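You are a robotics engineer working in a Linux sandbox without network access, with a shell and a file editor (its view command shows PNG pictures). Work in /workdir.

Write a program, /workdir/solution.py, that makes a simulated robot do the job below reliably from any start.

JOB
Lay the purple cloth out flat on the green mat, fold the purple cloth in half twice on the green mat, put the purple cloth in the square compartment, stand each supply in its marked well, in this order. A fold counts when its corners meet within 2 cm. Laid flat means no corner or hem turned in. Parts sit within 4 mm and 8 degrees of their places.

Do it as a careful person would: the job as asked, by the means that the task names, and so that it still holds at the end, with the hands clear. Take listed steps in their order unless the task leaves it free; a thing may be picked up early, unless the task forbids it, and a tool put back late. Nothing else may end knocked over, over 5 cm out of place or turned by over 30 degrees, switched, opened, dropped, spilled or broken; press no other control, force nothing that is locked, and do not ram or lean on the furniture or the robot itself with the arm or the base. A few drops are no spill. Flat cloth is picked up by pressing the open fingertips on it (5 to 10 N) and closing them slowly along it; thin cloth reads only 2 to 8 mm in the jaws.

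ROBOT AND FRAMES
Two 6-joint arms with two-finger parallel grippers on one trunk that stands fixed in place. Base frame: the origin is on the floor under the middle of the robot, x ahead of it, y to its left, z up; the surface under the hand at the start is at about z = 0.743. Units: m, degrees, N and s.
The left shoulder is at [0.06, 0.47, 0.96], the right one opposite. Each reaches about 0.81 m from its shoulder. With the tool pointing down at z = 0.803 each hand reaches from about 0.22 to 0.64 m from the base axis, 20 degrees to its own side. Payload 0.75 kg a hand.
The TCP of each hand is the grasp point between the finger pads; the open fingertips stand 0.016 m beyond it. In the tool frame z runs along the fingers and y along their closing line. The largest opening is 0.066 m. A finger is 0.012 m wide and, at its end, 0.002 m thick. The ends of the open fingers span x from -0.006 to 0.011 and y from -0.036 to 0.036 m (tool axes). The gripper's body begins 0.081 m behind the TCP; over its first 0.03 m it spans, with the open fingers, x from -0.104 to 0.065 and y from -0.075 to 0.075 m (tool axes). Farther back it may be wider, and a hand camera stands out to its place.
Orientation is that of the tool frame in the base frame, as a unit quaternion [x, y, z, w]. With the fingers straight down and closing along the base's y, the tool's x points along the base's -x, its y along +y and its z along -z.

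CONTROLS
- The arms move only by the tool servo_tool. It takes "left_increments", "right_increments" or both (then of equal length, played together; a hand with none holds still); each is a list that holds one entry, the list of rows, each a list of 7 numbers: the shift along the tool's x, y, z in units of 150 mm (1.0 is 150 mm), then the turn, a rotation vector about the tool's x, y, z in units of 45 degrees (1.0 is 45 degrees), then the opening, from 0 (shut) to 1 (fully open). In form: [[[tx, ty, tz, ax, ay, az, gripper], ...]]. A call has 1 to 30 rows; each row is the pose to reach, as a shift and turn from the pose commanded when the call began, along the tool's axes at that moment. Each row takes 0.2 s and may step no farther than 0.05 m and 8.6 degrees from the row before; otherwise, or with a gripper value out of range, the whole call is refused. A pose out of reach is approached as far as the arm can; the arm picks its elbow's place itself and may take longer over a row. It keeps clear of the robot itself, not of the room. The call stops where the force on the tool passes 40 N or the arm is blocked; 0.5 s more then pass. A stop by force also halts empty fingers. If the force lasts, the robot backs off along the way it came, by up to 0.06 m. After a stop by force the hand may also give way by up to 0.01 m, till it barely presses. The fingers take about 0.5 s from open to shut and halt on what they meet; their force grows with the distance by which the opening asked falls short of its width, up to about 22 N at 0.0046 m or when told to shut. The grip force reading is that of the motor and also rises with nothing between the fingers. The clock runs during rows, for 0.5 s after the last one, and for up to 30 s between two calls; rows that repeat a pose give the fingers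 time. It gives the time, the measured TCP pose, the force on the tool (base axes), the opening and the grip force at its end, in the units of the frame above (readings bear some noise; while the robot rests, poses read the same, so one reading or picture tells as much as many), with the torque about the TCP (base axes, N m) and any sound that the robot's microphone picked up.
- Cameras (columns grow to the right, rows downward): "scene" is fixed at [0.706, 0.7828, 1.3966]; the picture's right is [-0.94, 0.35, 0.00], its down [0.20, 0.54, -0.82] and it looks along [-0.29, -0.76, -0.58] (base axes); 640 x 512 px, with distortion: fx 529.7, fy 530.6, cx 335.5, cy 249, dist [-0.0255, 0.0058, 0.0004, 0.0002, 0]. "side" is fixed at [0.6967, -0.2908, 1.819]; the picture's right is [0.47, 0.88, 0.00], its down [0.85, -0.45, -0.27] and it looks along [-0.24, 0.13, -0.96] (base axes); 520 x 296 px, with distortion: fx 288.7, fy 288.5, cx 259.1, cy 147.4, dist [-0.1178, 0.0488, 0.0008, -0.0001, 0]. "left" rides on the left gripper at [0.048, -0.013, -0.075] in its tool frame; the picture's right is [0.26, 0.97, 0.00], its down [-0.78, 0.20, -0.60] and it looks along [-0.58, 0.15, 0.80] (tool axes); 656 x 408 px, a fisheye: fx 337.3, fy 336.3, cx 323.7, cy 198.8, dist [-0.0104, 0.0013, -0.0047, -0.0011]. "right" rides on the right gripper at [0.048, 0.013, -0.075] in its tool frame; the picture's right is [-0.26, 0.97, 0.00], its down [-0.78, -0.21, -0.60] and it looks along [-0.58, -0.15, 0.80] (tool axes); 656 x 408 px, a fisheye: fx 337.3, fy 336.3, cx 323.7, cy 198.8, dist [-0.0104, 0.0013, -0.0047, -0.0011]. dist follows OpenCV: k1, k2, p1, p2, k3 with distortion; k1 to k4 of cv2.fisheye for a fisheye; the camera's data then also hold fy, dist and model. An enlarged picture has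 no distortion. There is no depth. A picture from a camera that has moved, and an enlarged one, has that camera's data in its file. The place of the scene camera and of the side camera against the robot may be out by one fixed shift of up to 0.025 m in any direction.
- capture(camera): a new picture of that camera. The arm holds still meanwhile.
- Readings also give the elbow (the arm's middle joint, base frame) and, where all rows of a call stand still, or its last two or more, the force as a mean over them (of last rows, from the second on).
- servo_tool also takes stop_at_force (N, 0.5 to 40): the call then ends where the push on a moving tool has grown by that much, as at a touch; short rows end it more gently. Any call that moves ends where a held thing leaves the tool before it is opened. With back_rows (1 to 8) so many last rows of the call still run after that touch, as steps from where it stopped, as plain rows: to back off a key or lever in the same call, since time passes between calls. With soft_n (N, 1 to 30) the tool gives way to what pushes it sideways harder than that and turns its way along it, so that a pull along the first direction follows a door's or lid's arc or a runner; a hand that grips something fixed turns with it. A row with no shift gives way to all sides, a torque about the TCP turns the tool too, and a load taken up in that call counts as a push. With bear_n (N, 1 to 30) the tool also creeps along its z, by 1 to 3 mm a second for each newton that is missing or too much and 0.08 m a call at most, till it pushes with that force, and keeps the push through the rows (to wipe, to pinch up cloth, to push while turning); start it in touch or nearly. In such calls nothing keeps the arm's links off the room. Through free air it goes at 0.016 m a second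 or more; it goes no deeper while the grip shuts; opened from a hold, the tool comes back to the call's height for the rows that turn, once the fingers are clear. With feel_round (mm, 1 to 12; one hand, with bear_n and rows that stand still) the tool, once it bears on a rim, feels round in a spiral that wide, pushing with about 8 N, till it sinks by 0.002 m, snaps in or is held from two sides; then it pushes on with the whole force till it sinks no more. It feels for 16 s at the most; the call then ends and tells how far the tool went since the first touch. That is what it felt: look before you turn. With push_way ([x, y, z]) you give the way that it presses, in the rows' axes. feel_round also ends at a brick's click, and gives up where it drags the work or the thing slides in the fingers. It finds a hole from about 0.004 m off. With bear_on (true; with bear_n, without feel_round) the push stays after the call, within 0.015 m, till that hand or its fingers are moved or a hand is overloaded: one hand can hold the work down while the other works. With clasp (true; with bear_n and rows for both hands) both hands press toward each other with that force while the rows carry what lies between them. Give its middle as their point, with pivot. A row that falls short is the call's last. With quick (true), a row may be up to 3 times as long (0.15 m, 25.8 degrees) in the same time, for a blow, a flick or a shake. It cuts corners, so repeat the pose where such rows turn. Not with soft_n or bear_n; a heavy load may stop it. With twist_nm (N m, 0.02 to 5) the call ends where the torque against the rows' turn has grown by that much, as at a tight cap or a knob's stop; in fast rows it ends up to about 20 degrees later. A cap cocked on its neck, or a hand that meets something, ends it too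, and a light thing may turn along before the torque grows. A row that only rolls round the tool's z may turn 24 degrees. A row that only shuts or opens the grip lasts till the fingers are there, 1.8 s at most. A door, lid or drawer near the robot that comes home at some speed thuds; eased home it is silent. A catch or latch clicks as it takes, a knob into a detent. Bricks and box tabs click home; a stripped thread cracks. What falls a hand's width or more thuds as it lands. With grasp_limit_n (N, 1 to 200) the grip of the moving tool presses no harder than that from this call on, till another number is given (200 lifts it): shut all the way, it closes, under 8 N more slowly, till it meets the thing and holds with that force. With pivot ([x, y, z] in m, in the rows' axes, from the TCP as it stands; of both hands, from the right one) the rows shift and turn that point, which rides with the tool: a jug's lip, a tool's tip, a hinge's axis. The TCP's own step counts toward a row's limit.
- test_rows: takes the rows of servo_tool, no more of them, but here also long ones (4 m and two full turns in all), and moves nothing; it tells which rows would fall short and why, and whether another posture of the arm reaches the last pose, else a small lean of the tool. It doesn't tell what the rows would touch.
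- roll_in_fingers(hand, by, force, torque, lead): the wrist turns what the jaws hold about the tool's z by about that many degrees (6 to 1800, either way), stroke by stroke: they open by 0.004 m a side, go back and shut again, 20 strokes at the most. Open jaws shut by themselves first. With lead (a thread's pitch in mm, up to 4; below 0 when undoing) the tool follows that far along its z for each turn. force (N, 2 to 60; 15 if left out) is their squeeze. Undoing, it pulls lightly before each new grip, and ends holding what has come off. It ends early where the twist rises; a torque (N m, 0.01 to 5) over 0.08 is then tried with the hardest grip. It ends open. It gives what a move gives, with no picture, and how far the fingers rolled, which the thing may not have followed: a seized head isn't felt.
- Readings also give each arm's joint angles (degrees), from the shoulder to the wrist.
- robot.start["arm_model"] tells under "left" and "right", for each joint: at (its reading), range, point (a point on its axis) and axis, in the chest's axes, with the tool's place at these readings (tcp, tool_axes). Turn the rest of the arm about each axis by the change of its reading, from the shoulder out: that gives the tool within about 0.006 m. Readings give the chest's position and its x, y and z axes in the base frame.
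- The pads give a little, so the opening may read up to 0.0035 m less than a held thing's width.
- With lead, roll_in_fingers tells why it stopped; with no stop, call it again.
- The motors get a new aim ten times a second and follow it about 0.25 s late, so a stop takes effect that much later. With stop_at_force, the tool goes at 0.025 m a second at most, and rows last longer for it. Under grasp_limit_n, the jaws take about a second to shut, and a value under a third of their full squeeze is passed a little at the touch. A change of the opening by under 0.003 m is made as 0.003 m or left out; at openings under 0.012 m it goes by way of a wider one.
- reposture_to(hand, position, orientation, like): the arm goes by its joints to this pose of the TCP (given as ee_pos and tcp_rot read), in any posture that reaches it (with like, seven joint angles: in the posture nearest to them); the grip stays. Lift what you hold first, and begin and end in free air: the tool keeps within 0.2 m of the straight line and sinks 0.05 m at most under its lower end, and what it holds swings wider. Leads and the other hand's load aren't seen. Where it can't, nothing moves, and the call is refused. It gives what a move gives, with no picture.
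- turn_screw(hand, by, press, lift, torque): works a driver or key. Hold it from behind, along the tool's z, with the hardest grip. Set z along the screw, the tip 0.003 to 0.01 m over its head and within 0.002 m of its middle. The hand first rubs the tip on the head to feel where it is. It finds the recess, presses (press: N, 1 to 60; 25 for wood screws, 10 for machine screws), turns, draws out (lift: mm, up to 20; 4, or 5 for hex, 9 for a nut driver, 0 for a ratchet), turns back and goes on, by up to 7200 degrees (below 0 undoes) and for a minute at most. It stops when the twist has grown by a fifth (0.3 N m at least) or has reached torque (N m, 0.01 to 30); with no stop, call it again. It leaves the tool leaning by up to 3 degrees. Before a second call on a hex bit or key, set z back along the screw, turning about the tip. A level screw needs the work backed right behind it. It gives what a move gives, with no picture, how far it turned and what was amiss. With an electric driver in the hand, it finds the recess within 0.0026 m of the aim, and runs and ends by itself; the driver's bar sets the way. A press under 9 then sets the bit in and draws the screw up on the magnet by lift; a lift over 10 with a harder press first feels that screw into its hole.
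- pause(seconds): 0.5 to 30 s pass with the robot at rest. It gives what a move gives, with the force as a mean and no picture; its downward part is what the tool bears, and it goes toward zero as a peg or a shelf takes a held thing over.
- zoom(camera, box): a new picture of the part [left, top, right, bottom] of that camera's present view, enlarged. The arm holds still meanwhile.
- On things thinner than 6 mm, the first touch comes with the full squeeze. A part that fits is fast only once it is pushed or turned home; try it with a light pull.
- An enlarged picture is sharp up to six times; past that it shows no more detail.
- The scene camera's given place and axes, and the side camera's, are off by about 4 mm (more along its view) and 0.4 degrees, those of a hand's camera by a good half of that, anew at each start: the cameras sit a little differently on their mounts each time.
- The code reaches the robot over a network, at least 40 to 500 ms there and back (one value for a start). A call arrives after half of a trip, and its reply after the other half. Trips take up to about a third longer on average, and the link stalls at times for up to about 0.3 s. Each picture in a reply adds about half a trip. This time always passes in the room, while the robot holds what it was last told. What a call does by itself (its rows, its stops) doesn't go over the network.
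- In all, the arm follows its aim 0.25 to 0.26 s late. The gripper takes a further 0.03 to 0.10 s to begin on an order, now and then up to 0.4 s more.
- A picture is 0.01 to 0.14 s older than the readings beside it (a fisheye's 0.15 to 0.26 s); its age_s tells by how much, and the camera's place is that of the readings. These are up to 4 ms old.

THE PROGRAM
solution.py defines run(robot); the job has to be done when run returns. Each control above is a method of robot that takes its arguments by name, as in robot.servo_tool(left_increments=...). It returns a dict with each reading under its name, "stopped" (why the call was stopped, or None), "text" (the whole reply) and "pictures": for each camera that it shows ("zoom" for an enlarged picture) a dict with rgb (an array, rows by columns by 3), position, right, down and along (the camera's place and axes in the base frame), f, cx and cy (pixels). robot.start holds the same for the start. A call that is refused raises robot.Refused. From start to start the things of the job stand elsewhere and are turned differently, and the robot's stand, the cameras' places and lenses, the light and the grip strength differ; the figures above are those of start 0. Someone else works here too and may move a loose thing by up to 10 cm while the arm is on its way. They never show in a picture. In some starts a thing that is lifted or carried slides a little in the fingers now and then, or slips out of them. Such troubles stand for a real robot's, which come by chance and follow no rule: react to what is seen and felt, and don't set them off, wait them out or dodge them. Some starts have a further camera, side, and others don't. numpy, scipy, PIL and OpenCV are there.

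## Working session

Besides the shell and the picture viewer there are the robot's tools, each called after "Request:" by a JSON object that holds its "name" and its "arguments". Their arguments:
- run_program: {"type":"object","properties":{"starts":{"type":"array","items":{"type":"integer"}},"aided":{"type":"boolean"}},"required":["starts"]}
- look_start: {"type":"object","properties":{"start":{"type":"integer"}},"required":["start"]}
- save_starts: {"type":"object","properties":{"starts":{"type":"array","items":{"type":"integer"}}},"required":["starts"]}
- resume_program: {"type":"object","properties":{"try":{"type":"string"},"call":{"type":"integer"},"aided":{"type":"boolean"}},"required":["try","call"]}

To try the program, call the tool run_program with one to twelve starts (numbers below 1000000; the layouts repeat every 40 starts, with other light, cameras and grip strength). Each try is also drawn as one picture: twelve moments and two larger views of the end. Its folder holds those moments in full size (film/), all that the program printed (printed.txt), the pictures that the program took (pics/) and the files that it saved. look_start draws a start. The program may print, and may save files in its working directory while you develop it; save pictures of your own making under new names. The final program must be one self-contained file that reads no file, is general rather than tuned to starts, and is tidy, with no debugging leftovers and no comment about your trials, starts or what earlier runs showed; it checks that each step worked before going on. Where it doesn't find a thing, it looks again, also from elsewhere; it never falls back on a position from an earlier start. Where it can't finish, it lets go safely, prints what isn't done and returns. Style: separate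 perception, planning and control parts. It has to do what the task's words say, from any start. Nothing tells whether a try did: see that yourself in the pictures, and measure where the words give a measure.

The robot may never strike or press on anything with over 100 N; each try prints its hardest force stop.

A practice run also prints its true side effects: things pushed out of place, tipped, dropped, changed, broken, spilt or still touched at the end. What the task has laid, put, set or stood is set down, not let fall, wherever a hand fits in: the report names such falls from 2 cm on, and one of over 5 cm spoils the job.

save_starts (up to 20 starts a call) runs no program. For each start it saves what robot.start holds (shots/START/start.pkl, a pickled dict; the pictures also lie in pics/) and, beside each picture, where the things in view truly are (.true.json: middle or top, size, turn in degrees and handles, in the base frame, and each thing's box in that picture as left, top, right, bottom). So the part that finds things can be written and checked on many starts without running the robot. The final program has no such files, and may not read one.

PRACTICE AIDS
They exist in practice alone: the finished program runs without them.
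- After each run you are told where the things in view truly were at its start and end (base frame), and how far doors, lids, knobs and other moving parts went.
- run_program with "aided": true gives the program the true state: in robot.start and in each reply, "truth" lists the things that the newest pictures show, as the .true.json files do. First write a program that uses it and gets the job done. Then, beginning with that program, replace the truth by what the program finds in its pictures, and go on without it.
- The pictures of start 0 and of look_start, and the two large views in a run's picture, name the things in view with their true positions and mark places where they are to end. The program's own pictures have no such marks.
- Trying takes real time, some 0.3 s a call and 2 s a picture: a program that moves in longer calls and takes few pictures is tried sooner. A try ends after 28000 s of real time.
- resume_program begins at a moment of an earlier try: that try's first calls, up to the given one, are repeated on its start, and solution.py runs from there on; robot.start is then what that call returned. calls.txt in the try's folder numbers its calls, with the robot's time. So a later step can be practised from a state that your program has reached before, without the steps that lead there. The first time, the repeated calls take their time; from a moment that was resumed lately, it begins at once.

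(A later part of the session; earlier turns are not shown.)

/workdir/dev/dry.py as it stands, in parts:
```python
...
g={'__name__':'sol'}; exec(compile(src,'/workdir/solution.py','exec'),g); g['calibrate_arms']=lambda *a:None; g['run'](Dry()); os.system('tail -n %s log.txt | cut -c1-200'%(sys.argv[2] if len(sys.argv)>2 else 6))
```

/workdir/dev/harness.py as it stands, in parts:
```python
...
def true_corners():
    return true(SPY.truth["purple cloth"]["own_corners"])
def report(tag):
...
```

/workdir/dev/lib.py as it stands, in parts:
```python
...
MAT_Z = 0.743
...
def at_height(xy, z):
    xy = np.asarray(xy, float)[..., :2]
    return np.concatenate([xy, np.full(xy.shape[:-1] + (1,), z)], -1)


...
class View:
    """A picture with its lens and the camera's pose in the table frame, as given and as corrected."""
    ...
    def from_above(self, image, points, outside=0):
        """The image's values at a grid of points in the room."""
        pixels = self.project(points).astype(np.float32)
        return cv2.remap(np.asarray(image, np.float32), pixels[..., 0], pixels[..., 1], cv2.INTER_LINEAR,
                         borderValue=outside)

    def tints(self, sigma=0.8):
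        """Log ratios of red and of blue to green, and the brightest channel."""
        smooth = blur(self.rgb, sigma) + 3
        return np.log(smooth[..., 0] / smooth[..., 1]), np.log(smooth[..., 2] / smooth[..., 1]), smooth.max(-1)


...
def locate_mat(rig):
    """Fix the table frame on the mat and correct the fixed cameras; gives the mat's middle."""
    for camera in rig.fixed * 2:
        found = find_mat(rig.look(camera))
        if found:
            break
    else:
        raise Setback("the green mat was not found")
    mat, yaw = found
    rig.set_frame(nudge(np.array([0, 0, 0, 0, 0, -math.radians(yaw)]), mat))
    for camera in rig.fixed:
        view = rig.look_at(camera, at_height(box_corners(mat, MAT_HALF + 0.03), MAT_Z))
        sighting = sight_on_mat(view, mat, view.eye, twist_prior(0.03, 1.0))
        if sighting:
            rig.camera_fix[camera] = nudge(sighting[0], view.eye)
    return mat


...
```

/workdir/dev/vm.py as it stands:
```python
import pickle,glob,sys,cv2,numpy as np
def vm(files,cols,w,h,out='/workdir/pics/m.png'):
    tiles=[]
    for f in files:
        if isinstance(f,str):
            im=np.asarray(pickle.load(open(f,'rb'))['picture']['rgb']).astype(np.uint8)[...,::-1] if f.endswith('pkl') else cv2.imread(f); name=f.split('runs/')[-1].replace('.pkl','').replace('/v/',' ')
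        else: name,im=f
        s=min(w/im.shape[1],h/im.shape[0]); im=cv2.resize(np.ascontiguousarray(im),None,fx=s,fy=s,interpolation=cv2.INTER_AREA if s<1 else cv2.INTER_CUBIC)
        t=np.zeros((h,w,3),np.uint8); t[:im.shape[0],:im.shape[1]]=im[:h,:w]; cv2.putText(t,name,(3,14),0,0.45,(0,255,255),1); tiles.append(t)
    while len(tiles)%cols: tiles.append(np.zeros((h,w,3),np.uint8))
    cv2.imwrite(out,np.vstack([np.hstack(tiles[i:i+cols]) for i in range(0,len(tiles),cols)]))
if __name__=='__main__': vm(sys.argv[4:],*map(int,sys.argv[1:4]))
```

View /workdir/pics/m.png

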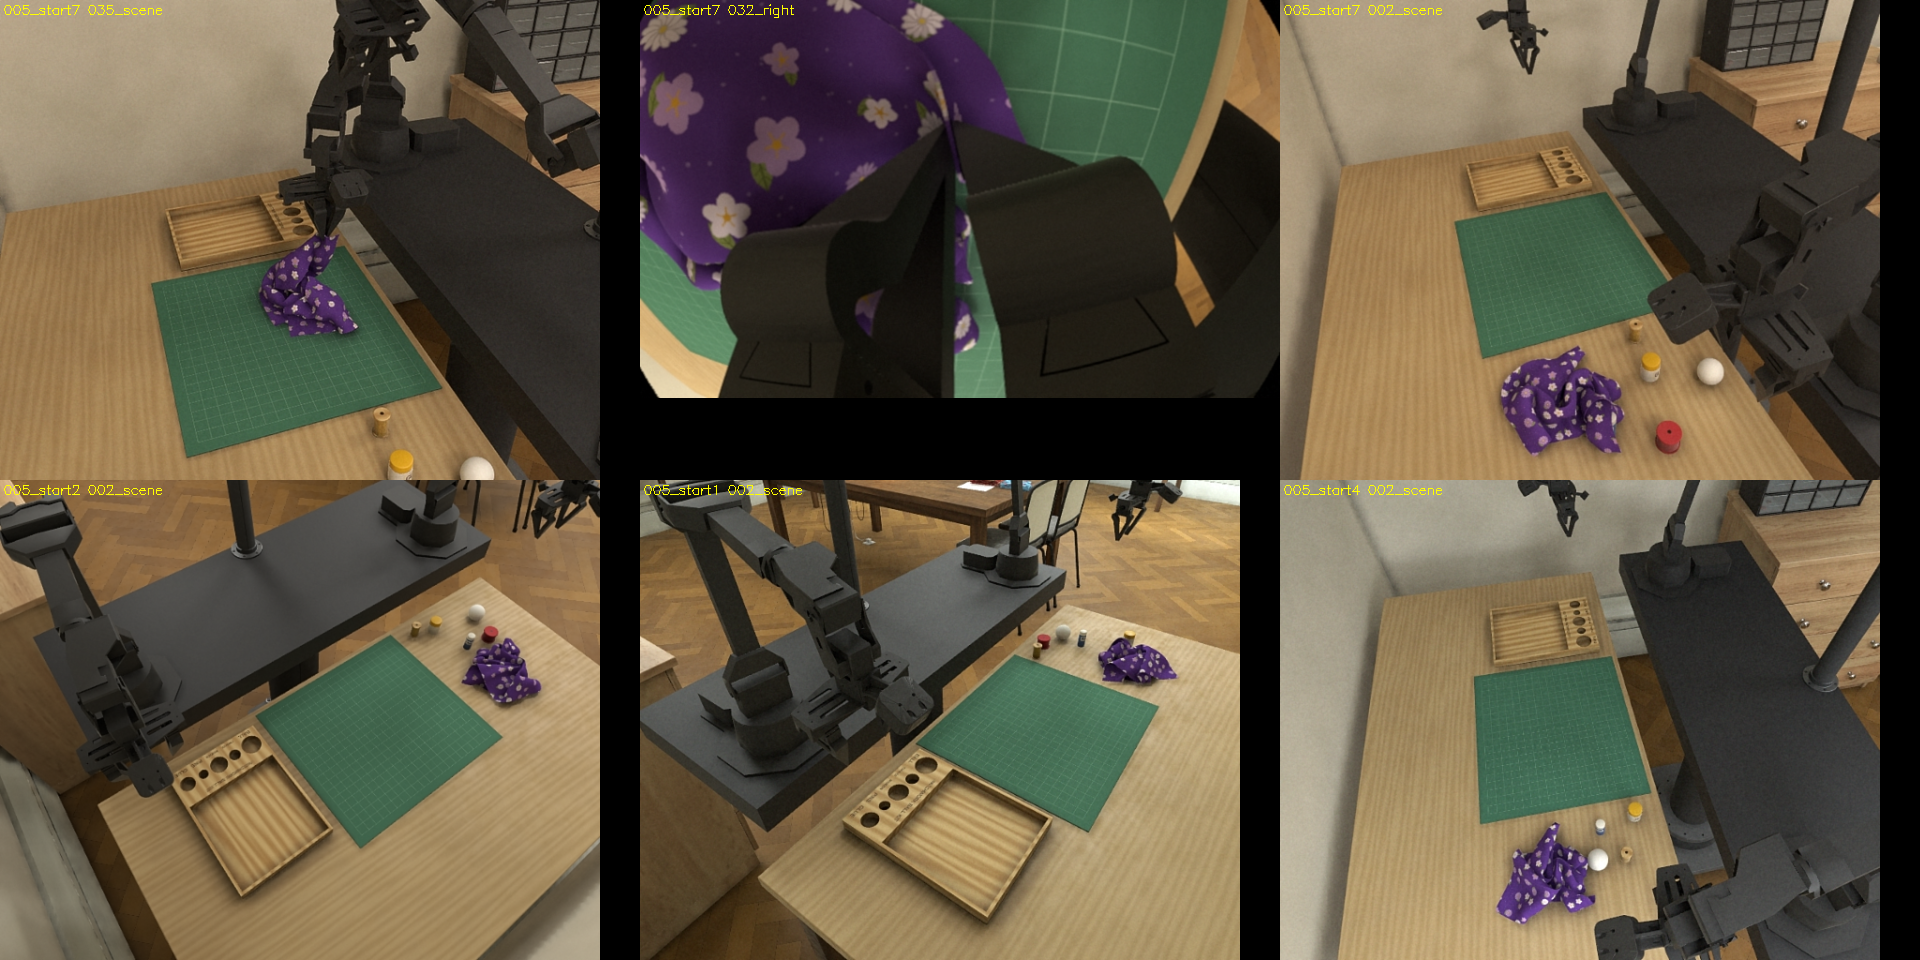

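```bash
cd /workdir/dev; cat dry.py; cat > off.py <<'E'
"""Offline helpers."""
import pickle,glob,sys,cv2,numpy as np
from lib import *
from vm import vm
np.set_printoptions(suppress=True,precision=4,linewidth=200)
def load(f):
    d=pickle.load(open(f,'rb')); v=View(d['picture'],d['frame']); v.pose=d['pose']
    if d['gain'] is not None: v.rgb=v.rgb*d['gain']
    v.d=d; v.mat=d['mat']; v.name=f.split('runs/')[-1].replace('.pkl','').replace('/v/',' ').replace('_start',':'); return v
def tru(v,p): return np.array(p)-np.array(v.d['truth']['green mat']['top'])+v.mat
def corners(v): return tru(v,v.d['truth']['purple cloth']['own_corners'])
def bgr(im): return np.ascontiguousarray(np.clip(im,0,255).astype(np.uint8)[...,::-1])
def above(v,g,z=MAT_Z): return bgr(v.from_above(v.rgb,at_height(g.xy,z)))
def files(p): return sorted(glob.glob('/workdir/runs/'+p))
E
python3 - <<'E'
from off import *
# platform: triangulate its front top edge from scene pictures
out=[]
for f in ['005_start2/v/038_scene.pkl','005_start3/v/039_scene.pkl','005_start0/v/041_side.pkl','005_start2/v/041_left.pkl','005_start6/v/039_side.pkl','005_start7/v/032_right.pkl']:
    v=load('/workdir/runs/'+f); r,b,br=v.tints(0.6)
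    im=np.full((400,400,3),60,np.uint8); x=np.clip(200+r*150,0,399).astype(int); y=np.clip(200-b*150,0,399).astype(int)
    im[y,x]=bgr(v.rgb*1.3); im[200,:]=0; im[:,200]=0
    for k in (-1,-.5,.5,1): im[int(200+k*150),::4]=0; im[::4,int(200+k*150)]=0
    out+=[(v.name,bgr(v.rgb)),('',im)]
vm(out,4,480,400)
E
```

```text
import sys,os,pickle,json,numpy as np
from scipy.spatial.transform import Rotation as Rot
n=int(sys.argv[1]); src=open('/workdir/solution.py').read()
class Dry:
    class Refused(Exception): pass
    def __init__(s):
        s.start=pickle.load(open(f'/workdir/shots/{n%20}/start.pkl','rb')); s.start['truth']=json.load(open(f'/workdir/shots/{n%20}/pics/000_scene.true.json'))['things']; s.s=dict(s.start,text='')
    def servo_tool(s,**kw):
        s.s=dict(s.s)
        for h in('left','right'):
            if h+'_increments' in kw:
                r=np.array(kw[h+'_increments'][0]); assert len(r)<=30 and np.isfinite(r).all(); q=3 if kw.get('quick') else 1
                p=np.vstack([np.zeros(7),r]); assert np.linalg.norm(np.diff(p[:,:3],axis=0),axis=1).max()*.15<=.05*q
                R=Rot.from_rotvec(p[:,3:6]*45,degrees=True); assert np.degrees((R[:-1].inv()*R[1:]).magnitude()).max()<=8.6*q
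                R0=Rot.from_quat(s.s[h+'_tcp_rot']); P=s.s[h+'_ee_pos']+R0.apply(p[:,:3]*.15); Z=(R0*R).apply([0,0,1])
                d=np.linalg.norm(P-.2*Z-[.06,.47 if h=='left' else -.47,.96],axis=1).max()
                if d>0.6: print('OVERREACH',h,round(d,3),'t',s.s['time'],P[-1].round(2))
                s.s[h+'_ee_pos']=list(P[-1]); s.s[h+'_tcp_rot']=list((R0*R[-1]).as_quat()); s.s[h+'_opening']=r[-1,6]*.066; k=len(r)
        s.s['time']+=k*.2+.6; return s.s
    def pause(s,seconds): s.s=dict(s.s,time=s.s['time']+seconds); return s.s
    def capture(s,camera): return dict(text='',pictures={camera:dict(s.start['pictures'][camera])})
    def zoom(s,camera,box): return dict(text='',pictures={'zoom':dict(s.start['pictures'][camera])})
os.system(f'rm -rf /tmp/dry_start{n}'); os.makedirs(f'/tmp/dry_start{n}'); os.chdir(f'/tmp/dry_start{n}')
g={'__name__':'sol'}; exec(compile(src,'/workdir/solution.py','exec'),g); g['calibrate_arms']=lambda *a:None; g['run'](Dry()); os.system('tail -n %s log.txt | cut -c1-200'%(sys.argv[2] if len(sys.argv)>2 else 6))
```

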